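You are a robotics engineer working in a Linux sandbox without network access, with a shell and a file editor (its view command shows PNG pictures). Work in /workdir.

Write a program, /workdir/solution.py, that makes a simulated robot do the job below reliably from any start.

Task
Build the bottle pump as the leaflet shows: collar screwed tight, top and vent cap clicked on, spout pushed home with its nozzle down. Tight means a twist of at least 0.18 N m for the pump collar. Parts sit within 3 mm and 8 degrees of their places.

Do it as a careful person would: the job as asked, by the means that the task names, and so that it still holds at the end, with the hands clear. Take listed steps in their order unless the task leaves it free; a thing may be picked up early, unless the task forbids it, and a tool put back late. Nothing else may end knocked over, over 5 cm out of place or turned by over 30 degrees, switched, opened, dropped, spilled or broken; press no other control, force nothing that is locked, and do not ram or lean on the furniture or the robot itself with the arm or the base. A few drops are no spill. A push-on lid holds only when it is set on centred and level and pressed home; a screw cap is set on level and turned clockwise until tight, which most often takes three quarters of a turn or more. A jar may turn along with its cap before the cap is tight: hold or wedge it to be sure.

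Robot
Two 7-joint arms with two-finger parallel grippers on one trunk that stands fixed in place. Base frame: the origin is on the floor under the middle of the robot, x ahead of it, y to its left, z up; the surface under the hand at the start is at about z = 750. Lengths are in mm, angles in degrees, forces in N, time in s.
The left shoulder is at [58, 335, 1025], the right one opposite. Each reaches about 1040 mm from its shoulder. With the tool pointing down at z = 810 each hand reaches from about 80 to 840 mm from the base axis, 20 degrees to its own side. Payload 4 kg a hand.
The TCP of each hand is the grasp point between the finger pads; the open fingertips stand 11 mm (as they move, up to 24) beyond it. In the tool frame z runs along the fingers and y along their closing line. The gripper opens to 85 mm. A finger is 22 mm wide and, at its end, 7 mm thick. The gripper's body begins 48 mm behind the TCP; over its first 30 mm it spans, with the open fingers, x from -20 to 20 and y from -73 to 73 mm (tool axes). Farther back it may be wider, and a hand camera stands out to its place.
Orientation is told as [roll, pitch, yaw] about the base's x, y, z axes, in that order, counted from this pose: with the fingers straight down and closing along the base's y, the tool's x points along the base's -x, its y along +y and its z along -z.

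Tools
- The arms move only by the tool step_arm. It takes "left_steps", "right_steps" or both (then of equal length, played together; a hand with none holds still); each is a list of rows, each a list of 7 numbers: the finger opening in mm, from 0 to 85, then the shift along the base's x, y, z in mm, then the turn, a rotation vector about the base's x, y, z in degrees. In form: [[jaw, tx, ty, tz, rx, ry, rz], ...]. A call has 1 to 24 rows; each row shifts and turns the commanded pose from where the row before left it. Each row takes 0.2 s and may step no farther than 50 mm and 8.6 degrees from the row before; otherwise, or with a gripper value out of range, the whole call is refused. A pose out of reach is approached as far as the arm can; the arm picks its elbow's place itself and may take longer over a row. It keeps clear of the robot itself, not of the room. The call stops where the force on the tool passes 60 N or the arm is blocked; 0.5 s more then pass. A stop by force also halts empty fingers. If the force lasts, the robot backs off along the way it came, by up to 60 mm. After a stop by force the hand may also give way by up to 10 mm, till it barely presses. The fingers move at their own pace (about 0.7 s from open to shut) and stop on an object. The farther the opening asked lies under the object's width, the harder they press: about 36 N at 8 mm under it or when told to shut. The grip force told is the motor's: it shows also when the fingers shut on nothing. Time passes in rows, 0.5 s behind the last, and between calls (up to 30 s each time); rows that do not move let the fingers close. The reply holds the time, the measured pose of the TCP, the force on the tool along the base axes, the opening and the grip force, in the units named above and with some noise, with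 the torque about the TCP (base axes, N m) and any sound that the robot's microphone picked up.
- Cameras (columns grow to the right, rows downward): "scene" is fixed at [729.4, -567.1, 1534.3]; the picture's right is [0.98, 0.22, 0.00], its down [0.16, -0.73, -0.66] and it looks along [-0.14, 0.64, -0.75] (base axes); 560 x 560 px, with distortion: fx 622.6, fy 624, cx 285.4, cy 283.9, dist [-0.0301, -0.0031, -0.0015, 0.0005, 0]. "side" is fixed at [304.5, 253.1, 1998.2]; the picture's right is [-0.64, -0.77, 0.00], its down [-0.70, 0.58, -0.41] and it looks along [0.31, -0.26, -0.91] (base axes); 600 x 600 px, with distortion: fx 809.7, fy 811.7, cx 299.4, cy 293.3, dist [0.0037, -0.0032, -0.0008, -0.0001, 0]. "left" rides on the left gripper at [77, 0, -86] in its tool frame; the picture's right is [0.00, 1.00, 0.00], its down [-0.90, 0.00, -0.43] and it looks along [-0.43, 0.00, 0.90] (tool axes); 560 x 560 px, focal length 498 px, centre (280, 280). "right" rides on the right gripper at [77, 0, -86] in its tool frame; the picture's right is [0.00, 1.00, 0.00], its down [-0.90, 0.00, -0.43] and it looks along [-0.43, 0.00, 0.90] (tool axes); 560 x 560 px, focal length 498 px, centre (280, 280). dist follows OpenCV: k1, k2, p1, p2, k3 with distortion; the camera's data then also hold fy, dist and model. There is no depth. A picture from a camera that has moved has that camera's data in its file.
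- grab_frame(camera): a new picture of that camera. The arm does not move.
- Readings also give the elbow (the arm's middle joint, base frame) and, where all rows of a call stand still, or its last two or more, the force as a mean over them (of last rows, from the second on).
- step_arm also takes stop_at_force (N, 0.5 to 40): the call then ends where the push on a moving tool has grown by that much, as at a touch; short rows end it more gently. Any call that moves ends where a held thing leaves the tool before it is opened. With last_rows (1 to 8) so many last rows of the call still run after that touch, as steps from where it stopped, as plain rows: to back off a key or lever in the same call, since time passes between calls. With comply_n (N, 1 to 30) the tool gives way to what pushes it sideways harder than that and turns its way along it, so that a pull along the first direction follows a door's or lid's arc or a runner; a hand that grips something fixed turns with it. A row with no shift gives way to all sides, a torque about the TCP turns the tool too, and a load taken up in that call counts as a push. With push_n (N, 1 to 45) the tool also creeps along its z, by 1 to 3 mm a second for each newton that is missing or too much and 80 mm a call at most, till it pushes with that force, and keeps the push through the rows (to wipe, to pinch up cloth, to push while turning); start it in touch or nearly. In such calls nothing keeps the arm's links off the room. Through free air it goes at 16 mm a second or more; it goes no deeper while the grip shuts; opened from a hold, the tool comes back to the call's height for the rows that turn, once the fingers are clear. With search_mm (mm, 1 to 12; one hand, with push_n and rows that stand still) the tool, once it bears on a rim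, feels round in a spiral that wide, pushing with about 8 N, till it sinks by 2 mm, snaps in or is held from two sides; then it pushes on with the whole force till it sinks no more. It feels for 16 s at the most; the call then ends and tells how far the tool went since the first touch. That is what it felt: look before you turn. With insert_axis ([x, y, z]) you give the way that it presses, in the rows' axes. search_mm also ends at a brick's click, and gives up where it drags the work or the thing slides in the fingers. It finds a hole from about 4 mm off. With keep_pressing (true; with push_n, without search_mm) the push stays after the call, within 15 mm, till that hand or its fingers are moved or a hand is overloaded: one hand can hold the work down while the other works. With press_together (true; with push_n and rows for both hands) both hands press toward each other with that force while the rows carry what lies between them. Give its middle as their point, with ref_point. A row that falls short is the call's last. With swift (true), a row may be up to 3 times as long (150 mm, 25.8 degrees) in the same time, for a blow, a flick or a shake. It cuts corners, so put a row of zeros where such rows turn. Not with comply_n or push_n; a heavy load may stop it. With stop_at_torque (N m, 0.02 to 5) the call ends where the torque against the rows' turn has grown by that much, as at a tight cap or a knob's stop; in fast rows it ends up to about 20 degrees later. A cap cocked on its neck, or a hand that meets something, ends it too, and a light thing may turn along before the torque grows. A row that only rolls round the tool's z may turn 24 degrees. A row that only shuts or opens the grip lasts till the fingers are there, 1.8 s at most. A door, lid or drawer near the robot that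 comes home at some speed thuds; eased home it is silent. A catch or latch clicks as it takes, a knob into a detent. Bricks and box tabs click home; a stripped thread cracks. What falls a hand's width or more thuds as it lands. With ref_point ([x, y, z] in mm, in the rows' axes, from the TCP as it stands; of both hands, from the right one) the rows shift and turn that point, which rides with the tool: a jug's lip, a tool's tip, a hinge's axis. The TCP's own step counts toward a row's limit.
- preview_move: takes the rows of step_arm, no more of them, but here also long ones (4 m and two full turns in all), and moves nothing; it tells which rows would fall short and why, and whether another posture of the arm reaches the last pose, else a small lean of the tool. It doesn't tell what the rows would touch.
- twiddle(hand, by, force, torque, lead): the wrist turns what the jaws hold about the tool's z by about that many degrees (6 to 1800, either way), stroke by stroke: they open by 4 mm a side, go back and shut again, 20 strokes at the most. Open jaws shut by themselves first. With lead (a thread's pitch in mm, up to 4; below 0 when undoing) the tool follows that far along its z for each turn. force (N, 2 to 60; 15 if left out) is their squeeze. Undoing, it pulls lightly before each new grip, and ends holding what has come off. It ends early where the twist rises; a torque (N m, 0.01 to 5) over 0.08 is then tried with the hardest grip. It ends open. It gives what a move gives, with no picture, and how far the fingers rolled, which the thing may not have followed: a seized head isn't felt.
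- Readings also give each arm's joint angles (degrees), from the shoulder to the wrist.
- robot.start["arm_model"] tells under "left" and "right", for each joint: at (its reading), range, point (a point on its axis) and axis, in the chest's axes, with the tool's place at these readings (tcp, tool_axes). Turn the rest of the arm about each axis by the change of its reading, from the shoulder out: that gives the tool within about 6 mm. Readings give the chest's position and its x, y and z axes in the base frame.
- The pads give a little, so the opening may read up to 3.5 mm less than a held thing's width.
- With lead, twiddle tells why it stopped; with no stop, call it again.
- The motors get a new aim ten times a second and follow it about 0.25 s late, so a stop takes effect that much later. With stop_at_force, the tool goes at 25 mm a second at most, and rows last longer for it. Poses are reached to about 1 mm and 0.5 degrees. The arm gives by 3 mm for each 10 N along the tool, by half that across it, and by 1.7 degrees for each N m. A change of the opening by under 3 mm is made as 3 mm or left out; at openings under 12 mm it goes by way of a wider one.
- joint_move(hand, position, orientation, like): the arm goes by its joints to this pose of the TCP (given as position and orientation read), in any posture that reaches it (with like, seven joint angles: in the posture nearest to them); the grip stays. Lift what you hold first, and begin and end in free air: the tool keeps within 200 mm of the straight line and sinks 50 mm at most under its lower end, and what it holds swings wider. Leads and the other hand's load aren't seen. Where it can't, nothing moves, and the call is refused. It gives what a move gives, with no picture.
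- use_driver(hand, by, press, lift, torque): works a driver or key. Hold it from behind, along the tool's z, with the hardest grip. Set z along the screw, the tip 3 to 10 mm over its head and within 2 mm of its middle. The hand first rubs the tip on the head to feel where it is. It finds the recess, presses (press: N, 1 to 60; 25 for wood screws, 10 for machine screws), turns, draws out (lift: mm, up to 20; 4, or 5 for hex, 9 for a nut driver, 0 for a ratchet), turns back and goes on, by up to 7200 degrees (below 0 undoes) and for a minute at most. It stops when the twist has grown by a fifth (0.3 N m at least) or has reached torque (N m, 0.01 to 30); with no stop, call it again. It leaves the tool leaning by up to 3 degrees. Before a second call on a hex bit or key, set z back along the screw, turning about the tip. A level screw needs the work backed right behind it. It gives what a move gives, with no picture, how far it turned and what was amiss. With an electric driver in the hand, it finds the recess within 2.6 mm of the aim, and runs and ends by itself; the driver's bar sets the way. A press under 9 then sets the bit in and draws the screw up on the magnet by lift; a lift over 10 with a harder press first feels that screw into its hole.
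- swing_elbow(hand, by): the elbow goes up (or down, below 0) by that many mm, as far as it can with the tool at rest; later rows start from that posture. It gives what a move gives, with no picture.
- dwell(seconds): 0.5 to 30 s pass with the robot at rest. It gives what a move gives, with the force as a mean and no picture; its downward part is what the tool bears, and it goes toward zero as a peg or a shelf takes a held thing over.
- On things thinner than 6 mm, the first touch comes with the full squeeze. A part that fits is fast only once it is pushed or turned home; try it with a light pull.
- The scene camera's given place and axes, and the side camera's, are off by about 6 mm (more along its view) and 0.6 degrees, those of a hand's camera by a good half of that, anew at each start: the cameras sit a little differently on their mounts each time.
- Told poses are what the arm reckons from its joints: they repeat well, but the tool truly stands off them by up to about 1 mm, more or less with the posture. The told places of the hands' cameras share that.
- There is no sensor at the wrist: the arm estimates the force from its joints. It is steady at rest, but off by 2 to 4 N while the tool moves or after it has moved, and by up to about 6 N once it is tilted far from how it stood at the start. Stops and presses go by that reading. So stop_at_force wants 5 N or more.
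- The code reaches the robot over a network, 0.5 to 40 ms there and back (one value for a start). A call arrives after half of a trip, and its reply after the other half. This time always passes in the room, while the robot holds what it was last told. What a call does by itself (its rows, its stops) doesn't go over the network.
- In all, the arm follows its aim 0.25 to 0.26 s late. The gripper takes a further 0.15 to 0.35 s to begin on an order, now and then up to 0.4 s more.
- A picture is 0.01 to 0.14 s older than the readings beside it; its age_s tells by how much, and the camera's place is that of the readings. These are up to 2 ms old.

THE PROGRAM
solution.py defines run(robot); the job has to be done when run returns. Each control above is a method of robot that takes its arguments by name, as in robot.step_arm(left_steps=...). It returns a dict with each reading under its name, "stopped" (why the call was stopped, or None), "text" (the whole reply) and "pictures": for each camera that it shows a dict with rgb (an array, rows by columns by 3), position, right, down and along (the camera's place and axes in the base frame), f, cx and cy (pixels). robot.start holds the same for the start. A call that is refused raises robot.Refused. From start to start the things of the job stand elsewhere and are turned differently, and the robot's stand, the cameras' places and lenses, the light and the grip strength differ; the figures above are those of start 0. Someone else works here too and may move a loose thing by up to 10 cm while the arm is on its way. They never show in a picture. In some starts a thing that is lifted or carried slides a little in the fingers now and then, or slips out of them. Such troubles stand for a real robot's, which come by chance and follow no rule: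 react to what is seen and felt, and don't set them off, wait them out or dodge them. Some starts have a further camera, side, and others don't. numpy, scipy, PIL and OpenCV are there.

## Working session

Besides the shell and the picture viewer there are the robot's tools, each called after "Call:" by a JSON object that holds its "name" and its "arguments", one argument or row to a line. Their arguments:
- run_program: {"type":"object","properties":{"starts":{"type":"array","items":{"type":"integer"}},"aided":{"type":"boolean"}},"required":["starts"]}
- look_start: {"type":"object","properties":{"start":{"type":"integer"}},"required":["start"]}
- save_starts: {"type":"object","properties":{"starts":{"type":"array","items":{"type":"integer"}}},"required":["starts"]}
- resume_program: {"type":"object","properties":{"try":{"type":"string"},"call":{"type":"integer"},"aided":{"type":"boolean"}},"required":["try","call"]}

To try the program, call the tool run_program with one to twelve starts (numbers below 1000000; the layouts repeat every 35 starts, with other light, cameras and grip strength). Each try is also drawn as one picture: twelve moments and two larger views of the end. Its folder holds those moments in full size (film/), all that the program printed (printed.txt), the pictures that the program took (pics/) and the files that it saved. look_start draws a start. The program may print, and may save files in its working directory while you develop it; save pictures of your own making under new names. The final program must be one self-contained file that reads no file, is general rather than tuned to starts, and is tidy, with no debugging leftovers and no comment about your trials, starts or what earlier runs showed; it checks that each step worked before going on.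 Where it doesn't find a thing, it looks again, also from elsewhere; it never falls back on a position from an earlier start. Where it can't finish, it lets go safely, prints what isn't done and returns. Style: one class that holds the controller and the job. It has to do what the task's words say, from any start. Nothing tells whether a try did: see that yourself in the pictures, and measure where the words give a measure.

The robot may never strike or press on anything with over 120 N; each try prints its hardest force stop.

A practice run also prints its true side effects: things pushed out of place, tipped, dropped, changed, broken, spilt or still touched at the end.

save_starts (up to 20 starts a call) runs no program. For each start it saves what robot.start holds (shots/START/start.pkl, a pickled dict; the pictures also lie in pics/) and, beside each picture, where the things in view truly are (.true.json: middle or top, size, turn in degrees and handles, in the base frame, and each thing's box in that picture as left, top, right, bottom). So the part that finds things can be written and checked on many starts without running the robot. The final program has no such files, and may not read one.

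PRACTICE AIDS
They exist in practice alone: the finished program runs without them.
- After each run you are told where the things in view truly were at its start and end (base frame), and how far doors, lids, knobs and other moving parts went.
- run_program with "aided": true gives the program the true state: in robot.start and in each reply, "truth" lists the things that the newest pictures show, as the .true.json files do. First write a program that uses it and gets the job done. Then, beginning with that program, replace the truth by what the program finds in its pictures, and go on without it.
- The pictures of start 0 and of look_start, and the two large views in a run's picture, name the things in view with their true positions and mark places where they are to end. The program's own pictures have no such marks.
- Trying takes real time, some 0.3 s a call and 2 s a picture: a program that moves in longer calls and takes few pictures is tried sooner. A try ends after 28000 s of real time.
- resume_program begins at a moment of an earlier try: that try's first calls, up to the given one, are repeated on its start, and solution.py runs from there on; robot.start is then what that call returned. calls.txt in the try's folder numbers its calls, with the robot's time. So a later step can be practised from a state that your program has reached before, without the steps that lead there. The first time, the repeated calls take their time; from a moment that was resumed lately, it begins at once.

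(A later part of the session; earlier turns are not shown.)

```bash
cd /workdir && sed -n 850,1290p solution.py
```

```text
    """A step that goes wrong raises RuntimeError; persist() then takes stock and tries it again."""

    def __init__(self, robot):
        self.robot = robot
        self.state = robot.start
        self.troubles = (RuntimeError, LookupError, ValueError, robot.Refused)
        self.shoulder = {hand: np.array(robot.start["arm_model"][hand]["point"][1]) + robot.start["chest position"]
                         for hand in HANDS}
        self.opening = {hand: 85.0 for hand in HANDS}
        self.mount = {hand: pose() for hand in HANDS}
        self.places = {}        # things on the table, in the base frame
        self.fitted = {}        # parts on the pump, in the body's frame
        self.clicked = set()    # parts that were heard to snap on
        self.missing = set()    # parts that are not where they were last seen
        self.strays = set()     # parts that have been missing, and may lie any way up
        self.load = None        # the part being carried: its hand, name and pose in the tool's frame
        self.steadying = False  # whether the right hand holds the pump
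        self.choice = []        # the hand and pose chosen last
        self.unlucky = []       # choices that were followed by trouble
        self.least_merit = FOUND
        self.heard = ""
        self.survey_views = []

    # ---- readings and plain moves

    def call(self, control, **arguments):
        reply = getattr(self.robot, control)(**arguments)
        self.state = {**self.state, "heard": "", **reply}
        self.heard += str(self.state["heard"])
        return reply.get("stopped")

    def tool(self, hand):
        R = Rotation.from_euler("xyz", self.state[hand + "_orientation"], degrees=True).as_matrix()
        return pose(self.state[hand + "_position"], R @ DOWN)

    def width(self, hand):
        return self.state[hand + "_gripper_width"]

    def force(self, hand):
        return np.array(self.state[hand + "_wrist_force"])

    def play(self, hand, steps, **options):
        """Runs (shift, turn) steps; returns why they were stopped, or None."""
        rows = [[float(v) for v in (self.opening[hand], *shift, *rotation)] for shift, rotation in steps]
        stopped = None
        while rows and not stopped:
            stopped, rows = self.call("step_arm", **{hand + "_steps": rows[:24]}, **options), rows[24:]
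        if self.load and self.has_slipped_out():
            lost, self.load = self.load, None
            self.places[lost.name] = self.tool(lost.hand) @ lost.pose
            self.missing.add(lost.name)
            raise RuntimeError(f"the {lost.name} has left the fingers")
        return stopped

    def has_slipped_out(self):
        return self.width(self.load.hand) < PARTS[self.load.name].width - 4.5

    def carries(self, hand):
        return self.load is not None and self.load.hand == hand

    def rest(self, hand, rows=1):
        self.play(hand, [(np.zeros(3), np.zeros(3))] * rows)

    def jaws(self, hand, opening):
        self.opening[hand] = float(np.clip(opening, 0, 85))
        self.rest(hand)

    def open_if_empty(self, hand):
        if not self.carries(hand):
            self.opening[hand] = 85.0

    def is_at(self, hand, goal, mm, degrees):
        miss = inverse(self.tool(hand)) @ goal
        return np.linalg.norm(miss[:3, 3]) < mm and np.linalg.norm(turn_of(miss[:3, :3])) < degrees

    def follow(self, hand, steps, goal):
        """Plays steps that lead to the goal, and sees that the hand gets there."""
        stopped = self.play(hand, steps)
        if stopped or not self.is_at(hand, goal, 6, 4):
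            raise RuntimeError(f"the {hand} hand did not get to {goal[:3, 3].round()} ({stopped or 'out of reach'})")

    def glide(self, hand, goal, pace=40.0):
        self.follow(hand, steps_through([self.tool(hand), goal], pace), goal)

    def creep(self, hand, goal):
        """Moves slowly along the tool to the goal; tells whether it got there before it touched anything."""
        self.play(hand, steps_through([self.tool(hand), goal], 5), stop_at_force=8)
        return (goal[:3, 3] - self.tool(hand)[:3, 3]) @ goal[:3, 2] < 2.5

    def nudge(self, hand, shift, pace=40.0, **options):
        n = int(np.linalg.norm(shift) / pace) + 1
        return self.play(hand, [(np.asarray(shift, float) / n, np.zeros(3))] * n, **options)

    def settle(self, hand, goal, within=0.4):
        for _ in range(4):
            if not self.is_at(hand, goal, within, 0.5):
                self.glide(hand, goal)

    def can_play(self, hand, steps):
        """Asks the robot whether the arm can follow the steps."""
        size = len(steps) // 24 + 1
        rows = []
        for k in range(0, len(steps), size):
            R = np.eye(3)
            for _, rotation in steps[k:k + size]:
                R = turn(rotation) @ R
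            rows.append([float(v) for v in (self.opening[hand], *sum(s for s, _ in steps[k:k + size]), *turn_of(R))])
        return not rows or "fall short" not in self.robot.preview_move(**{hand + "_steps": rows})["text"]

    # ---- moves among the things

    def things(self):
        return {**self.places, **{name: self.places["body"] @ T for name, T in self.fitted.items() if "body" in self.places}}

    def cloud_without(self, name):
        return cloud_of({key: T for key, T in self.things().items() if key != name}, 3.0)

    def route(self, hand, *goals):
        """Steps over everything to the first goal, if the arm can follow them and go on to the other goals.

        The hand turns the way that does not wind the wrist up. A part is carried slowly, and no higher than need be.
        """
        start, goal, loaded = self.tool(hand), goals[0], self.carries(hand)
        sweep = wrap(bearing(goal[:3, 3] - self.shoulder[hand]) - bearing(start[:3, 3] - self.shoulder[hand]))
        long_way = abs(self.winding(hand, start) + tilt_and_twist(start, goal)[1] + sweep - self.winding(hand, goal)) > 180
        poses = self.raised(hand, between(start, goal, 29, long_way), loaded and "body" not in self.missing)
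        steps = steps_through([start, *poses, goal], 16 if loaded else 40)
        return steps if self.can_play(hand, steps + steps_through(list(goals))) else None

    def raised(self, hand, poses, low=False):
        """The poses lifted clear of everything; on a low way, the long spout is given room to droop in the fingers."""
        carried = hand_points(self.opening[hand])
        if self.carries(hand):
            for droop in (-35, 0, 35) if low and self.load.name == "spout" else (0,):
                held = moved(self.load.pose, np.r_[0, 0, 0, Y * droop], np.eye(3), Z * fingertip(self.width(hand)))
                carried = np.vstack([carried, apply(held, surface(self.load.name, 6)[0])])
        return lifted(poses, carried, cloud_of(self.things(), 4.0), low)

    def travel(self, hand, *goals):
        """Goes over everything to the first of the goals that the arm can reach, from a fresh posture if need be."""
        for afresh in (False, True):
            if afresh:
                self.unwind(hand)
            for goal in goals:
                steps = self.route(hand, goal)
                if steps is not None:
                    return self.follow(hand, steps, goal)
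        raise RuntimeError(f"the {hand} arm has no way to where it is needed")

    def parked(self, hand):
        return pose((350, 380 * SIDE[hand], 1000), tool_axes(180))

    def park(self, hand):
        if not self.is_at(hand, self.parked(hand), 10, 10):
            self.open_if_empty(hand)
            self.travel(hand, self.parked(hand))

    def unwind(self, hand):
        """Parks an arm by its joints, in a posture that leaves each of them room to turn."""
        easy = np.abs(np.array(self.state[hand + "_joint angles"]) - EASY_JOINTS).max() < 60
        if not (easy and self.is_at(hand, self.parked(hand), 10, 10)):
            self.nudge(hand, Z * max(TABLE + 250 - self.tool(hand)[2, 3], 0))
            self.nudge(hand, (Z / 5 - X) * max(self.tool(hand)[0, 3] - 550, 0))
            with suppress(self.robot.Refused):
                self.call("joint_move", hand=hand, position=self.parked(hand)[:3, 3].tolist(),
                          orientation=[0, 0, 180], like=EASY_JOINTS)

    def make_room(self, hand):
        """Takes the other arm out of the way."""
        if hand == "right":
            self.unsteady()
        if not self.steadying:
            self.park(OTHER[hand])

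    def within_reach(self, hand, T):
        return NEAREST < np.linalg.norm(T[:3, 3] - WRIST * T[:3, 2] - self.shoulder[hand]) < REACH

    def winding(self, hand, T):
        """How far a tool pose twists the wrist from its middle."""
        easy = swing(-Z, T[:3, 2]) @ tool_axes(bearing(T[:3, 3] - self.shoulder[hand]) + 180)
        return turn_of(easy.T @ T[:3, :3])[2]

    def strain(self, hand, T):
        """How awkward a tool pose is for the arm; infinite if out of reach, or if the forearm would sweep low over the pump."""
        twist, wrist = abs(self.winding(hand, T)), apply(T, -WRIST * Z)
        crossing = wrist[2] < TABLE + 250 and SIDE[hand] * wrist[1] < 110
        reached = self.within_reach(hand, T) and self.within_reach(hand, shifted(T, 50 * (Z - T[:3, 2])))
        return (twist / 100) ** 2 if twist < 150 and reached and not crossing else np.inf

    def choose(self, name, options, width, margin, wanted=5.0, least=0.8):
        """The (cost, hand, tool pose) option that best combines a low cost, an easy posture and room for the hand.

        The hand needs room both shut to the width and opened by the margin. Choices that ended in trouble cost more.
        """
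        def alike(hand, T, choices):
            return sum(hand == other and np.abs(T - U)[:3, :3].max() < 0.3 and np.abs(T - U).max() < 25 for other, U in choices)

        queue = [(cost + self.strain(hand, T) + 2 * alike(hand, T, self.unlucky), k, None)
                 for k, (cost, hand, T) in enumerate(options)]
        heapify(queue)
        everything, others = cloud_of(self.things(), 3.0), self.cloud_without(name)
        refused = []
        while queue and queue[0][0] < np.inf and len(refused) < 8:
            cost, k, gap = heappop(queue)
            _, hand, T = options[k]
            if alike(hand, T, refused):
                continue
            if gap is None:
                gap = min(clearance(T, width + margin, everything), clearance(T, width, others))
                if gap > least and clearance(T, width + 3, everything) > 0:
                    heappush(queue, (cost + 1.2 * max(wanted - gap, 0), k, gap))
                continue
            self.make_room(hand)
            if self.route(hand, T @ pose(-50 * Z), T) is not None:
                self.choice = [(hand, T)]
                return hand, T
            refused.append((hand, T))
        return None, None

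    # ---- looking

    def look(self, hand):
        self.rest(hand)
        self.call("grab_frame", camera=hand)
        return make_view(self.state["pictures"][hand], self.mount[hand], self.tool(hand), self.width(hand))

    def view_from_above(self, hand, x, y, height, ahead=0.0):
        """Looks down from over (x, y), or from as near to that as the arm reaches, at a point that far ahead of it."""
        outward = unit((np.array([x, y, 0]) - self.shoulder[hand]) * [1, 1, 0])
        eyes = [np.array([x, y, TABLE + height]) - back * outward for back in sorted(range(-200, 500, 40), key=abs)]
        goals = [camera_pose(eye, swing(-Z, (x + ahead, y, TABLE) - eye) @ tool_axes(180 - 90 * SIDE[hand], 25.5), 0)
                 for eye in eyes]
        self.open_if_empty(hand)
        self.travel(hand, *[goal for goal in goals if self.within_reach(hand, goal)][:6])
        view = self.look(hand)
        if self.carries(hand):
            points = surface(self.load.name)[0]
            view.blockers.append(([box(points.min(0), points.max(0), "dark")], view.tool @ self.load.pose))
        return view

    def survey(self):
        """Looks over the table."""
        self.unwind("right")
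        self.unwind("left")
        self.survey_views = [self.view_from_above("left", 620, y, 450, ahead)
                             for y, ahead in ((420, -20), (290, 70), (160, -20), (30, 70), (-100, 0))]
        self.read_survey()

    def read_survey(self):
        """Notes the furniture, and the parts that have no place yet, as far as the survey shows them."""
        self.places.update(find_furniture(self.survey_views))
        for name in [name for name in PARTS if name not in self.places]:
            merit, T = find_part(self.survey_views, make_grid(*WORKSPACE, 2.5), name, attitudes(name),
                                 taken_by(self.places, name))
            if merit > FOUND:
                self.places[name] = T
        self.missing = set(PARTS) - set(self.places)

    def search(self, name, decoys=()):
        """Finds a missing part: around its last place, then all over the table from both sides, but not at the decoys.

        After a search in vain, a fainter likeness will do.
        """
        self.missing.add(name)
        self.strays.add(name)
        self.unsteady()
        rounds = [("left", [(x, y, 430) for y in (460, 240, 20)]) for x in (680, 400)]
        rounds += [("right", [(x, y, 430) for y in (20, -200, -420)]) for x in (680, 400)]
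        if name in self.places:
            x, y = apply(self.places[name], middle(name))[:2]
            hand = self.load.hand if self.load else "left" if y > -60 else "right"
            rounds.insert(0, (hand, [(x, y + 60, 380), (x, y - 60, 380)]))
        others, extras = (self.places, self.fittings()) if name == "body" else (self.things(), ())
        for hand, stations in rounds:
            self.make_room(hand)
            views = [self.view_from_above(hand, *station) for station in stations]
            spots = np.array(stations)[:, :2]
            grid = make_grid(spots.min(0) - 260, spots.max(0) + 260, 2.5)
            merit, T = find_stray(views, grid, name, np.vstack([taken_by(others, name), *decoys]), extras)
            if merit > self.least_merit:
                self.places[name] = T
                self.missing.remove(name)
                if name == "body" and stands(T):
                    self.places[name] = upright(T)
                    self.strays.remove(name)
                return
        self.least_merit = max(0.75 * self.least_merit, FOUND / 2)
        raise RuntimeError(f"the {name} is nowhere to be seen")

    def fittings(self, without=None):
        """The solids of the parts on the pump, in the body's frame."""
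        return [Record(**{**vars(solid), "frame": T @ solid.frame})
                for name, T in self.fitted.items() for solid in SHAPES[name] if name not in ("spring", without)]

    def locate_pump(self, view, without=None):
        """Finds the pump near its last place, leaving a doubtful part out of account."""
        blockers = [(SHAPES[without], self.places["body"] @ self.fitted[without])] if without in self.fitted else []
        if self.load:
            blockers.append((SHAPES[self.load.name], view.tool @ self.load.pose))
        shape = SHAPES["body"] + self.fittings(without)
        T, support = fit([view], shape, self.places["body"], [4, 4, 0, 0, 0, 4], blockers=blockers)
        if support < 0.42 or not stands(T):
            self.missing.add("body")
            raise RuntimeError("the pump is not where it stood")
        self.places["body"] = T

    def locate_load(self, view):
        """Finds how the part sits in the fingers, where it may have swivelled or slid; if by much, it counts as fallen."""
        name, before, axes = self.load.name, view.tool @ self.load.pose, view.tool[:3, :3]
        tips = apply(view.tool, Z * fingertip(PARTS[name].width))

        def best_fit(guesses, *leeways):
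            return best(fit_part([view], name, guess, leeway, axes, tips) for guess, leeway in product(guesses, leeways))

        (T, support), slid = (best_fit([before], [1.5, 1, slide, 0.3, 0.3, 1],
                                       [1.5, 1, slide, 1, 1 if name == "spring" else 4, 1])
                              for slide in (0.4, 5))
        if abs((slid[0] - before)[:3, 3] @ axes[:, 2]) > (3.5 if name == "spring" else 2) and slid[1] > support + 0.01:
            T, support = slid
        if support < 0.42:
            far = best_fit([moved(shifted(before, axes @ (aside, 0, down)), np.r_[0, 0, 0, 0, swivel, 0], axes, tips)
                            for aside, down, swivel in product((-12, 0, 12), (2, 10, 18), (-36, -18, 0, 18, 36))],
                           [4, 1, 4, 1, 8, 1])
            if far[1] > support + 0.1:
                T, support = far
        if name in self.strays and name in TWO_ENDED:
            reverse = best_fit([flipped(name, T)], [1.5, 1, 2, 1, 4, 1])
            if reverse[1] > support + 0.05:
                T, support = reverse
        if support > 0.33:
            self.load.pose = inverse(view.tool) @ T
        axis, aside = 0 if name == "spout" else 2, (apply(T, middle(name)) - apply(before, middle(name))) @ axes[:, 0]
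        self.load.fallen |= support <= 0.33 or angle(T[:3, axis], before[:3, axis]) > 15 or abs(aside) > 10

    def sight_on_pump(self, name, T, back=0):
        """Looks down on the pump; returns the pose near T at which a part is seen there, or None."""
        hand = "left" if self.steadying else min(HANDS, key=lambda side: np.linalg.norm(self.tool(side)[:3, 3] - T[:3, 3]))
        self.make_room(hand)
        self.opening[hand] = 85.0
        R = tool_axes(bearing(-self.tool(hand)[:3, 0]))
        self.travel(hand, pose(np.r_[T[:2, 3], self.pump_top() + 42] - back * R[:, 0], R))
        view, on_body = self.look(hand), inverse(self.places["body"]) @ T
        self.locate_pump(view, without=name)
        body = self.places["body"]
        T, pump = body @ on_body, [(SHAPES["body"] + self.fittings(name), body)]
        T, support = fit_part([view], name, T, [0.6, 0.6, 2.5, 2, 2, 0], np.eye(3), T[:3, 3], pump)
        merit = np.sqrt(colour_share(view, name, T, pump)) * support ** 2
        return T if merit > FOUND else None

    def pump_top(self):
        return cloud_of({name: T for name, T in self.things().items() if name == "body" or name in self.fitted})[:, 2].max()

    def calibrate(self, hand):
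        """Learns how the hand's camera sits from four views of the body."""
        self.make_room(hand)
        self.opening[hand] = 85.0
        body, views = self.places["body"], []
        for yaw, lean, distance in ((90, 0, 190), (180, 25, 260), (240, -25, 200), (270, 0, 190)):
            R = tool_axes(bearing(body[:3, 3] - self.shoulder[hand]) + yaw, lean)
            self.travel(hand, camera_pose(body[:3, 3] + Z * 80, R, distance))
            views.append(self.look(hand))
        mount, body, support = fit_mount(views, SHAPES["body"], body)
        if support < 0.45:
            self.missing.add("body")
            raise RuntimeError("the body did not stand still for the camera")
        self.mount[hand], self.places["body"] = self.mount[hand] @ mount, body
        if hand == "left":
            for view in self.survey_views:
                view.camera = view.camera @ mount
            for name in set(PARTS) & set(self.places) - {"body"}:
                self.places[name] = refine(self.survey_views, name, self.places[name])[0]
            self.read_survey()

    # ---- picking and laying down

    def plan_grasp(self, name, hands, target=None):
        """The hand, its pose and its opening for taking a part; the jaws open less where there is little room."""
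        T = self.places[name]
        grasps = spout_grasps(T) if name == "spout" else standing_grasps(name, T) if stands(T) else fallen_grasps(name, T)
        toll = 8 if name in ("spout", "vent cap") else 0.5
        options = [(cost + toll * (hand == "right"), hand, G) for cost, G in grasps for hand in hands]
        if target is not None and stands(T):
            options = [(cost + self.strain(hand, target @ inverse(T) @ G), hand, G) for cost, hand, G in options]
        for limit, (margin, least, graze) in product((FUTILE, np.inf), ((23, 3, 0), (11, 2, 0), (7, 0.5, 1.5))[name != "body":]):
            raised = [(cost, hand, shifted(G, Z * graze)) for cost, hand, G in options if cost < limit]
            hand, goal = self.choose(name, raised, PARTS[name].width, margin, least=least)
            if hand:
                return hand, shifted(goal, -Z * graze), float(PARTS[name].width + margin)
        if name in self.strays and apply(T, surface(name)[0])[:, 2].min() < TABLE + 20:
            self.push_clear(name)
        self.missing.add(name)
        raise RuntimeError(f"there is no way to take hold of the {name}")

    def push_clear(self, name):
        """Slides a part away from whatever leaves the fingers no room to take it."""
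        options = [(cost, hand, T @ pose(R=turn(Z * twist)))
                   for cost, T in pushes(name, self.places[name], self.cloud_without(name))
                   for hand in HANDS for twist in (0, 90, 180, 270)]
        hand, goal = self.choose(name, options, 0, 0, wanted=3)
        if hand:
            self.opening[hand] = 0.0
            self.travel(hand, shifted(goal, Z * 40))
            if self.creep(hand, goal):
                way = unit((apply(self.places[name], middle(name)) - goal[:3, 3]) * [1, 1, 0])
                self.nudge(hand, way * 45, 3, stop_at_force=10)
                self.nudge(hand, -way * 5)
            self.nudge(hand, Z * 60)

    def sightings(self, hand, name, stations, finder):
        """Looks at a part from each station (a list of tool poses that would do); tells whether it stayed where it was seen."""
        taken = taken_by(self.places if name == "body" else self.things(), name)
        self.opening[hand], views = 85.0, []
        for station in stations:
            self.travel(hand, *station)
            views.append(self.look(hand))
            last = self.places[name]
            merit, T = finder(views, last, taken)
            if merit < self.least_merit:
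                self.missing.add(name)
                return False
            self.places[name] = T
        self.places[name] = settled(views, name, T, self.places.get("tray"))
        first, second = (apply(U, middle(name)) for U in (last, T))
        return np.linalg.norm(np.cross(second - first, unit(first - views[0].camera[:3, 3]))) < 6

    def inspect(self, name, target=None):
        """Two close looks on the way to a grasp; returns the hand that took them if the part is there."""
        hand, goal, _ = self.plan_grasp(name, HANDS, target)
        rise = (apply(self.places[name], surface(name)[0])[:, 2].max() - goal[2, 3] + 36) / -goal[2, 2]
        aside = 50 * np.sign((self.shoulder[hand] - goal[:3, 3]) @ goal[:3, 1])
        stations = [[goal @ pose((0, aside * share, -rise - 55 * share)) for share in shares] for shares in ((1, 0.6, 0.3), (0,))]
        return self.sightings(hand, name, stations, lambda views, T, taken: find_again(views[-1:], name, T, taken)) and [hand]

    def inspect_stray(self, name, leans):
        """Looks at a part that may lie any way up, with the tool at each of the leans; returns the hands if it is there."""
        points, centre = apply(self.places[name], surface(name, 8.0)[0]), apply(self.places[name], middle(name))
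        others = [(SHAPES[key], T) for key, T in self.things().items() if key not in (name, "tray")]
        hand = "left" if centre[1] > -60 else "right"
        self.make_room(hand)
        self.opening[hand] = 85.0
```

```bash
cd /workdir && sed -n 1290,1600p solution.py
```

```text
        def awkwardness(T):
            return self.strain(hand, T) + T[2, 3] / 30 + 8 * hidden(points, apply(T, EYE), others).mean()

        def station(wanted):
            distance, poses = 135 + np.ptp(surface(name)[0], axis=0).max(), []
            for lean in (wanted, 48, 25):
                around = [self.raised(hand, [camera_pose(centre, tool_axes(yaw, lean), distance)])[0]
                          for yaw in range(0, 360, 30)]
                poses += sorted((T for T in around if self.within_reach(hand, T)), key=awkwardness)[:6]
            return poses

        def finder(views, T, taken):
            return find_stray(views, grid_around(name, T), name, taken, self.fittings() if name == "body" else (), close=True)

        return self.sightings(hand, name, [station(lean) for lean in leans], finder) and HANDS

    def pick(self, name, target=None):
        """Takes a part with the hand that suits it, and that can bring it to the target pose if there is one."""
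        self.unsteady()
        for hand in HANDS:
            if self.state[hand + "_joint angles"][WRIST_BEND] < 0:
                self.unwind(hand)
        decoys = []
        for leans in ((25, -10), (-10, 25), (25, -10), (5, -15), (25, -10)):
            if name in self.missing:
                self.search(name, decoys[1:])
            if name == "spout":
                self.prepare_for_spout()
            hands = self.inspect_stray(name, leans) if name in self.strays else self.inspect(name, target)
            if hands:
                return self.grasp(name, *self.plan_grasp(name, hands, target))
            if name in self.missing:
                decoys.append(apply(self.places[name], surface(name)[0]))
        raise RuntimeError(f"the {name} does not stay where it is seen")

    def grasp(self, name, hand, goal, opening, away=None):
        """Shuts the hand on a part, and lifts it a little or draws it away by the given shift."""
        spec, T = PARTS[name], self.places[name]
        over = goal @ pose(-Z * (apply(T, surface(name)[0])[:, 2].max() - goal[2, 3] + 30) / -goal[2, 2])
        self.opening[hand] = opening
        self.travel(hand, over)
        self.settle(hand, over, 0.7)
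        if self.creep(hand, goal):
            self.jaws(hand, spec.width - 8)
        if not -3.5 < self.width(hand) - spec.width < (1.6 if stands(T) or name == "spout" else 3):
            self.let_go(hand)
            self.missing.add(name)
            raise RuntimeError(f"the fingers missed the {name}")
        self.load = Record(hand=hand, name=name, pose=inverse(self.tool(hand)) @ T, fallen=name != "spout" and not stands(T))
        self.load.pose[1, 3] -= (inverse(self.tool(hand)) @ goal @ pose(Z * fingertip(spec.width)))[1, 3]
        del self.places[name]
        self.nudge(hand, 10 * (Z - goal[:3, 2]) if away is None else away, 10)

    def let_go(self, hand, back=45):
        self.load = None
        self.jaws(hand, self.width(hand) + 11)
        self.nudge(hand, -self.tool(hand)[:3, 2] * back)

    def free_spots(self, centres, radius):
        """Those of the centres that have that much free table around them, else the freest."""
        points = cloud_of(self.things(), 4.0)[:, :2]
        rooms = [np.linalg.norm(points - centre, axis=1).min(initial=radius) for centre in centres]
        return [centre for centre, room in zip(centres, rooms) if room >= max(rooms)]

    def lay_down(self, spots, ways):
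        """Sets the carried part on the table at one of the spots, best the first, in one of the (cost, attitude) ways."""
        self.unsteady()
        hand, name = self.load.hand, self.load.name
        options = [(cost + 1.5 * rank + 3 * drop, hand, shifted(resting(name, R, spot), Z * drop) @ inverse(self.load.pose))
                   for (cost, R), (rank, spot), drop in product(ways, enumerate(spots), (0, 3, 8))]
        _, goal = self.choose(name, options, PARTS[name].width, 11, least=0)
        if goal is None:
            raise RuntimeError(f"there is no place to set the {name} down")
        self.travel(hand, shifted(goal, Z * 10))
        self.set_down()

    def set_down(self):
        """Lowers the carried part till the table bears it, and lets go."""
        hand, name = self.load.hand, self.load.name
        for _ in range(2):
            gap = apply(self.tool(hand) @ self.load.pose, surface(name)[0])[:, 2].min() - TABLE
            if gap > 2:
                self.nudge(hand, -Z * (gap + 8), 3, stop_at_force=7)
        T = self.tool(hand) @ self.load.pose
        self.places[name] = upright(T) if name == "body" and stands(T) else resting(name, T[:3, :3], apply(T, middle(name))[:2])
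        if name != "spout" and not stands(T):
            self.strays.add(name)
        self.let_go(hand)

    def lay_aside(self):
        """Puts the carried part where the left hand can take it in comfort, upright if it can be brought so."""
        name, held = self.load.name, self.load.pose
        spots = [*product((430, 400, 370), (230, 280, 180)), (350, 230), (350, 180), *product((430, 400, 370), [-180])]
        spots = self.free_spots(np.array(spots), 85)[:4]
        if name == "spout":
            R = (self.tool(self.load.hand) @ held)[:3, :3]
            R = turn(-Z * bearing(R[:, 0])) @ R
            ways = [(abs(yaw - TOWARD_LEFT) / 60, turn(Z * yaw) @ swing(R[:, 0], X) @ R) for yaw in range(-135, 91, 45)]
        else:
            ways = [(0, turn(Z * yaw) @ pitched(held, 0)) for yaw in range(0, 360, 30)]
            ways += [(abs(pitch) / 3, turn(Z * yaw) @ pitched(held, pitch))
                     for yaw in (75, 105, 255, 285) for pitch in (90, -90, 180)]
        self.lay_down(spots, ways)

    def take(self, name, target=None):
        """Picks a part up as it stands; one that has fallen over is first stood up again."""
        if self.load and self.load.name != name:
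            self.lay_aside()
        for _ in range(5):
            if not self.load:
                self.pick(name, target)
            if not self.load.fallen:
                return self.load.hand
            self.locate_load(self.look(self.load.hand))
            self.lay_aside()
        raise RuntimeError(f"the {name} does not stay upright")

    # ---- the steadying hand

    def steadying_pose(self, end):
        """The right hand's pose on the body's outlet (end 1) or on the shelf opposite (end -1)."""
        body = self.places["body"]
        out = body[:3, 0] * end
        return grip_pose(body[:3, 3] + out * 33 + Z * (55 if end > 0 else 50), tool_axes(bearing(out), 70), 18)

    def steady(self, end):
        if self.steadying:
            return
        goal = self.steadying_pose(end)
        self.opening["right"] = 45.0
        self.travel("right", shifted(goal, self.places["body"][:3, 0] * end * 50))
        self.steadying = True
        if self.creep("right", goal):
            self.jaws("right", 0)
        if not 13 < self.width("right") < 23:
            self.missing.add("body")
            raise RuntimeError("the right hand missed the pump")

    def unsteady(self):
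        if self.steadying:
            self.jaws("right", 45)
            self.steadying = False
            self.nudge("right", -self.tool("right")[:3, 2] * 60)
            self.park("right")

    def hold_and_locate(self):
        """Steadies the pump, and sees from over its outlet where it then stands."""
        self.make_room("left")
        self.open_if_empty("left")
        lookout = camera_pose(apply(self.places["body"], (20, -55, 60)), self.outlet()[:3, :3] @ tool_axes(180), 240)
        self.travel("left", *self.raised("left", [lookout]))
        self.locate_pump(self.look("left"))
        self.steady(-1)
        self.locate_pump(self.look("left"))

    def prepare_for_spout(self):
        """Holds the pump ready, so that the spout can go to it low over the table, unless it lies near the right hand."""
        ahead, aside, _ = apply(inverse(self.places["body"]) @ self.places["spout"], middle("spout"))
        if ahead - aside / 2 < 100:
            self.unsteady()
        elif not self.steadying:
            self.hold_and_locate()

    # ---- the steps of the job

    def stand_body(self, heading):
        """Stands the body on the free table between the arms, its outlet toward the heading."""
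        self.take("body", pose((420, 0, TABLE), turn(Z * heading)))
        spots = self.free_spots([np.array([x, y]) for y in (0, -30, 30) for x in (430, 410, 390, 370, 350)], 85)
        self.lay_down(spots[:1], [(0, turn(Z * heading))])
        if not self.inspect("body") or abs(wrap(bearing(self.places["body"][:3, 0]) - heading)) > 6:
            raise RuntimeError("the body does not stand as it was set down")

    def is_handy(self, end):
        """Whether the body stands where the right hand can hold that end of it."""
        if "body" not in self.places or not stands(self.places["body"]):
            return False
        goal, around = self.steadying_pose(end), {name: T for name, T in self.places.items() if name != "body"}
        return self.within_reach("right", goal) and clearance(goal, 45, cloud_of(around, 3.0)) > 2

    def over_seat(self, rise):
        """The tool pose, near the present one, that holds the carried part upright this far over its seat."""
        R, held = self.tool(self.load.hand)[:3, :3], self.load.pose
        R = swing(R @ held[:3, 2], Z) @ R
        return pose(apply(self.places["body"], PARTS[self.load.name].seat) + Z * rise - R @ held[:3, 3], R)

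    def fetch(self, name):
        """Takes a part so that it can go onto the pump; returns the hand and its pose with the part in place."""
        for attempt in range(3):
            hand = self.take(name)
            body, held = self.places["body"], self.load.pose
            if name == "spout":
                suitable = hand == "left" and held[0, 0] > 0 and (self.steadying or attempt > 0)
                homes = [body @ OUTLET @ pose(-PLUG * X, turn(X * roll)) @ inverse(held) for roll in range(0, 360, 5)]
                options = [(angle(T[:3, 2], -Z) / 5, hand, T) for T in homes]
            else:
                suitable = hand == "left" or name != "vent cap"
                seats = [body @ pose(PARTS[name].seat, turn(Z * yaw)) @ inverse(held) for yaw in range(0, 360, 10)]
                options = [((name == "vent cap") * angle(T[:3, 0], body[:3, 0]) / 20, hand, T) for T in seats]
            if suitable:
                _, goal = self.choose(name, options, PARTS[name].width, 8, wanted=3)
                if goal is not None:
                    return hand, goal
            self.lay_aside()
            if suitable:
                self.unwind(hand)
        raise RuntimeError(f"the {name} cannot be held the right way")

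    def aim(self, hand, pump_in_view=True):
        """Looks at the carried part and at the pump beside it."""
        view = self.look(hand)
        self.locate_load(view)
        if pump_in_view:
            self.locate_pump(view)
        if self.load.fallen:
            raise RuntimeError(f"the {self.load.name} has shifted in the fingers")

    def push_load(self, shift, force):
        """Pushes the carried part toward its place, where it may stay even if it slips; returns its pose."""
        load, self.load = self.load, None
        self.nudge(load.hand, shift, 3, stop_at_force=force)
        self.load = load
        return self.tool(load.hand) @ load.pose

    def put_on(self, name):
        """Puts a round part on its seat and sees that it stays there; one that sits askew is taken off again."""
        seat = PARTS[name].seat
        end, heading = (1, TOWARD_RIGHT) if name == "vent cap" else (-1, TOWARD_LEFT)
        if "collar" not in self.fitted and not self.is_handy(end):
            self.stand_body(heading)
        if name in self.missing and name in self.places and self.beside_seat(name, self.places[name]) < 20:
            self.retake(name, self.sight_on_pump(name, self.places["body"] @ pose(seat)))
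        if name not in self.fitted:
            self.lower_onto_seat(name)
        self.check_seat(name)

    def beside_seat(self, name, T):
        return np.linalg.norm((apply(T, middle(name)) - apply(self.places["body"], PARTS[name].seat))[:2])

    def retake(self, name, T):
        """Grips a part that was seen at T on the pump; if it was not seen, it has to be searched for."""
        self.places[name] = self.places["body"] @ pose(PARTS[name].seat) if T is None else T
        self.fitted.pop(name, None)
        self.missing.add(name)
        if T is not None:
            self.unsteady()
            self.grasp(name, *self.plan_grasp(name, HANDS))
            self.missing.remove(name)

    def lower_onto_seat(self, name):
        """Aims, lowers a part till it bears, eases off and lets go; if it catches on a rim, tries again a little aside."""
        spec = PARTS[name]
        hand, goal = self.fetch(name)
        rise = self.pump_top() - TABLE - spec.seat[2] + 6
        aside = -unit(goal[:3, 0] * [1, 1, 0]) * (24 + 0.6 * spec.width) - (self.places["body"][:3, :3] @ spec.seat) * [1, 1, 0]
        lookout = shifted(goal, aside + Z * (rise + 18))
        for attempt in range(6):
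            self.travel(hand, lookout)
            self.aim(hand)
            if name == "vent cap" and not self.steadying:
                self.steady(1)
                self.aim(hand)
            offset = turn(Z * 144 * attempt) @ X * 1.3 * (attempt > 0)
            self.glide(hand, shifted(self.over_seat(rise + 12), offset), 16)
            drop = 12 if name == "vent cap" else rise
            self.glide(hand, shifted(self.over_seat(drop), offset), 16)
            self.settle(hand, shifted(self.over_seat(drop), offset))
            self.heard, idle = "", self.force(hand)[2]
            T = inverse(self.places["body"]) @ self.push_load(-Z * (drop + OVERTRAVEL), spec.press)
            gap = T[2, 3] - spec.seat[2]
            if "snap" in self.heard:
                self.clicked.add(name)
            if name in self.clicked or 1 - OVERTRAVEL < gap < spec.slack:
                self.fitted[name], self.load = pose(spec.seat, turn(Z * bearing(T[:3, 0]))), None
                self.nudge(hand, Z * GIVE * max(self.force(hand)[2] - idle - 3, 0))
                return self.let_go(hand)
            self.rest(hand)
            self.nudge(hand, Z * (drop - gap), 16)
        self.lay_aside()
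        raise RuntimeError(f"the {name} does not go down onto its seat")

    def check_seat(self, name):
        """Looks, from two places if need be, whether a part sits level and fully down."""
        for back in (0, 45):
            T = self.sight_on_pump(name, self.places["body"] @ self.fitted[name], back)
            if T is not None:
                down = T[2, 3] - TABLE - self.fitted[name][2, 3] < (9 if name == "spring" else 4)
                if name in self.clicked or (down and self.beside_seat(name, T) < 3 and angle(T[:3, 2], Z) < 8):
                    return
        self.clicked.discard(name)
        self.retake(name, T)
        raise RuntimeError(f"the {name} does not sit on its seat")

    def twists(self):
        """The twist about the pump's axis that the two hands feel, as a mean."""
        self.rest("left", 5)
        felt = [self.state[hand + "_moment"][2]
                + np.cross(self.tool(hand)[:3, 3] - self.places["body"][:3, 3], self.force(hand))[2] / 1000
                for hand in HANDS]
        return np.array(felt)

    def screw_collar(self):
        """Turns the collar down stroke by stroke until both hands feel that it is tight."""
        spec, hand = PARTS["collar"], "left"
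        self.make_room(hand)
        self.opening[hand] = 85.0
        first = bearing(self.places["body"][:3, 0]) + 205

        def grip(height, yaw):
            return grip_pose(self.places["body"][:3, 3] + Z * (height + 6), tool_axes(yaw), spec.width)
```

```bash
cd /workdir && sed -n 1600,1830p solution.py
```

```text
            return grip_pose(self.places["body"][:3, 3] + Z * (height + 6), tool_axes(yaw), spec.width)

        self.travel(hand, grip(165, first))
        self.locate_pump(self.look(hand))
        self.steady(-1)
        self.locate_pump(self.look(hand))
        self.opening[hand] = spec.width + 11
        self.glide(hand, grip(self.fitted["collar"][2, 3] + 20, first))
        if not self.creep(hand, grip(self.fitted["collar"][2, 3], first)):
            self.nudge(hand, Z * 70)
            raise RuntimeError("the fingers do not pass over the collar")
        for _ in range(18):
            height = self.fitted["collar"][2, 3]
            self.settle(hand, grip(height, first))
            slack = self.twists()
            self.jaws(hand, spec.width - 8)
            if abs(self.width(hand) - spec.width) > 3:
                self.let_go(hand, 70)
                raise RuntimeError("the fingers missed the collar")
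            turned = 0
            for _ in range(6):
                sink = -Z * PITCH * 5 / 360 * (height > SCREWED)
                stopped = self.play(hand, [(sink, -Z * 5)] * round((120 - turned) / 5), stop_at_torque=0.6)
                if stopped:
                    self.play(hand, [(np.zeros(3), -Z * 2)] * 3)
                felt = (self.twists() - slack) * [1, -1]
                turned = (first - bearing(-self.tool(hand)[:3, 0]) + 30) % 360 - 30
                if felt.min() > 0.25 and felt.mean() > 0.35 and height < SCREWED + 4:
                    print(f"The collar bears a twist of {felt.min():.2f} N m.")
                    self.fitted["collar"][2, 3] = SCREWED
                    self.let_go(hand, 70)
                    return self.check_collar()
                if turned > 115 or not stopped:
                    break
            self.fitted["collar"][2, 3] = max(height - PITCH * turned / 360, SCREWED)
            self.jaws(hand, spec.width + 11)
        self.nudge(hand, Z * 85)
        raise RuntimeError("the collar does not get tight")

    def check_collar(self):
        T = self.sight_on_pump("collar", self.places["body"] @ self.fitted["collar"])
        if T is not None and T[2, 3] - TABLE > SCREWED + 3:
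            self.fitted["collar"][2, 3] = T[2, 3] - TABLE
            raise RuntimeError("the collar is not all the way down")

    def outlet(self):
        return self.places["body"] @ OUTLET

    def plug_in_spout(self):
        """Slides the spout most of the way into the outlet, whichever way its nozzle points."""
        hand, home = self.fetch("spout")

        def holding(depth):
            held, mouth = self.load.pose, self.outlet()
            R = swing(home[:3, :3] @ held[:3, 0], mouth[:3, 0]) @ home[:3, :3]
            return pose(apply(mouth, -depth * X) - R @ held[:3, 3], R)

        if not self.steadying:
            self.hold_and_locate()
        self.travel(hand, holding(-30))
        for attempt in range(6):
            self.aim(hand, pump_in_view=False)
            self.glide(hand, holding(-20))
            self.aim(hand, pump_in_view=False)
            mouth = self.outlet()
            offset = mouth[:3, :3] @ turn(X * 137 * attempt) @ Z * 0.8 * np.sqrt(attempt)
            self.settle(hand, shifted(holding(-4), offset))
            T = inverse(mouth) @ self.push_load(-mouth[:3, 0] * 22, 10)
            if T[0, 3] < -14 or self.has_slipped_out():
                self.fitted["spout"] = OUTLET @ pose(T[0, 3] * X, swing(T[:3, 0], X) @ T[:3, :3])
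                self.load = None
                self.jaws(hand, 30)
                return
            self.glide(hand, holding(-30))
        raise RuntimeError("the spout does not enter the outlet")

    def on_spout(self, roll):
        """The left hand's pose across the plugged-in spout, rolled about it."""
        T = self.outlet() @ pose((self.fitted["spout"][0, 3] - OUTLET[0, 3] + 58) * X, turn(X * roll))
        return T @ grip_pose(-7 * Z, tool_axes(180), PARTS["spout"].width)

    def check_spout(self):
        """Looks at the spout in the outlet; returns its depth and the turn of its nozzle from straight down."""
        self.opening["left"] = 50.0
        self.glide("left", shifted(self.on_spout(0), Z * 25))
        view, spout = self.look("left"), self.fitted["spout"]
        self.locate_pump(view, without="spout")
        del self.fitted["spout"]
        body = self.places["body"]
        pump = [(SHAPES["body"] + self.fittings(), body)]
        hanging = OUTLET @ pose(R=turn(Y * 14)) @ pose(-7 * X)
        T, support = best(fit([view], SHAPES["spout"], body @ guess @ pose(R=turn(X * roll)), [4, 0.5, 0.5, 12, droop, 1.5],
                              body[:3, :3], X * depth, pump)
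                          for guess, depth, droop in ((spout, 20, 2), (hanging, 7, 5)) for roll in range(0, 360, 30))
        if support < 0.5:
            self.places["spout"] = T
            self.missing.add("spout")
            raise RuntimeError("the spout is not in the outlet")
        T = inverse(self.outlet()) @ T
        roll = turn_of(swing(T[:3, 0], X) @ T[:3, :3])[0]
        self.fitted["spout"] = OUTLET @ (T if -T[0, 3] < HANGING else pose(T[0, 3] * X, turn(X * roll)))
        return -T[0, 3], roll

    def replug_spout(self):
        """Draws out a spout that hangs from the outlet's mouth, and slides it in again."""
        self.places["spout"] = self.places["body"] @ self.fitted.pop("spout")
        self.grasp("spout", *self.plan_grasp("spout", ["left"]), away=self.outlet()[:3, 0] * 30)
        self.plug_in_spout()

    def press_spout(self):
        """Pushes along the outlet till the right hand feels a firm push, then eases off; tells whether it felt one."""
        self.rest("left", 3)
        inward, idle, hardest = -self.outlet()[:3, 0], self.force("right"), 0
        for wanted in (15, 4):
            for _ in range(10):
                felt = (self.force("right") - idle) @ inward
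                hardest = max(hardest, felt)
                if abs(wanted - felt) < 1.5:
                    break
                step = inward * np.clip(0.7 * (wanted - felt), -5, 5)
                self.play("left", [(step, np.zeros(3))] + [(np.zeros(3), np.zeros(3))] * 3)
        self.fitted["spout"][0, 3] = OUTLET[0, 3] - PLUG
        return hardest > 10

    def push_spout_home(self):
        """Plugs the spout in, rolls its nozzle down and pushes it home, till it is both felt and seen to be there."""
        if "spout" not in self.fitted:
            self.plug_in_spout()
        else:
            self.travel("left", shifted(self.on_spout(0), Z * 25))
            self.check_spout()
            self.steady(-1)
        hand, pressed = "left", False
        for _ in range(10):
            depth, roll = self.check_spout()
            if pressed and abs(roll) < 5 and depth > PLUG - 1.5:
                return
            if depth < HANGING:
                self.replug_spout()
                continue
            low, high = (next((side * lean for lean in (35, 22, 10)
                               if self.can_play(hand, steps_through([self.tool(hand), self.on_spout(side * lean)]))), 0)
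                         for side in (-1, 1))
            stroke = np.clip(roll, low - high, high - low)
            start = np.clip(stroke, low, high)
            self.opening[hand] = 26.0
            self.glide(hand, shifted(self.on_spout(start), -self.on_spout(start)[:3, 2] * 20))
            self.glide(hand, self.on_spout(start), 10)
            self.jaws(hand, 3)
            if abs(self.width(hand) - PARTS["spout"].width) > 3:
                self.let_go(hand)
                raise RuntimeError("the fingers missed the spout")
            if abs(stroke) > 2:
                self.play(hand, steps_through([self.on_spout(start - stroke * k) for k in np.linspace(0, 1, 12)]))
                self.fitted["spout"] = self.fitted["spout"] @ pose(R=turn(-X * stroke))
            pressed = abs(roll) < 6 and self.press_spout()
            self.jaws(hand, 26)
            self.nudge(hand, -self.tool(hand)[:3, 2] * 20)
        raise RuntimeError("the spout does not go home with its nozzle down")

    # ---- the whole job

    def persist(self, step, *arguments):
        self.choice, self.unlucky, self.least_merit = [], [], FOUND
        for attempt in range(ATTEMPTS):
            try:
                if attempt and attempt % 3 == 0:
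                    self.withdraw()
                if attempt:
                    self.unsteady()
                if "body" in self.missing:
                    self.search("body")
                if "valve" in self.fitted and not stands(self.places.get("body", pose())):
                    raise RuntimeError("the pump has fallen over")
                return step(*arguments)
            except self.troubles as trouble:
                self.unlucky, self.choice = self.unlucky + self.choice, []
                if attempt == ATTEMPTS - 1:
                    raise
                print(f"Trying again because {trouble}.")

    def build(self):
        steps = [("survey the table", self.survey),
                 ("stand the body between the arms", self.stand_body, TOWARD_RIGHT),
                 ("set up the left camera", self.calibrate, "left"),
                 ("set up the right camera", self.calibrate, "right"),
                 ("click the vent cap on", self.put_on, "vent cap"),
                 ("turn the body round", self.stand_body, TOWARD_LEFT),
                 ("put the valve in", self.put_on, "valve"),
                 ("put the spring in", self.put_on, "spring"),
                 ("put the spring cap on", self.put_on, "spring cap"),
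                 ("put the bellows on", self.put_on, "bellows"),
                 ("put the collar on", self.put_on, "collar"),
                 ("screw the collar tight", self.screw_collar),
                 ("click the top on", self.put_on, "top"),
                 ("push the spout home, nozzle down", self.push_spout_home)]
        for k, (_, *step) in enumerate(steps):
            try:
                self.persist(*step)
            except self.troubles as trouble:
                print(f"Stopped because {trouble}. Not done: {'; '.join(title for title, *_ in steps[k:])}.")
                break
        else:
            print("The pump is built.")
        self.withdraw()
        if self.load:
            with suppress(*self.troubles):
                self.set_down()
            self.withdraw()

    def withdraw(self):
        """Lays down whatever is held and takes both hands up and away."""
        with suppress(*self.troubles):
            if self.load and "body" not in self.missing:
                self.lay_aside()
        for hand in HANDS:
            with suppress(*self.troubles):
                if hand == "right":
                    self.unsteady()
                self.park(hand)
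            with suppress(*self.troubles):
                self.unwind(hand)


def run(robot):
    PumpBuilder(robot).build()
```

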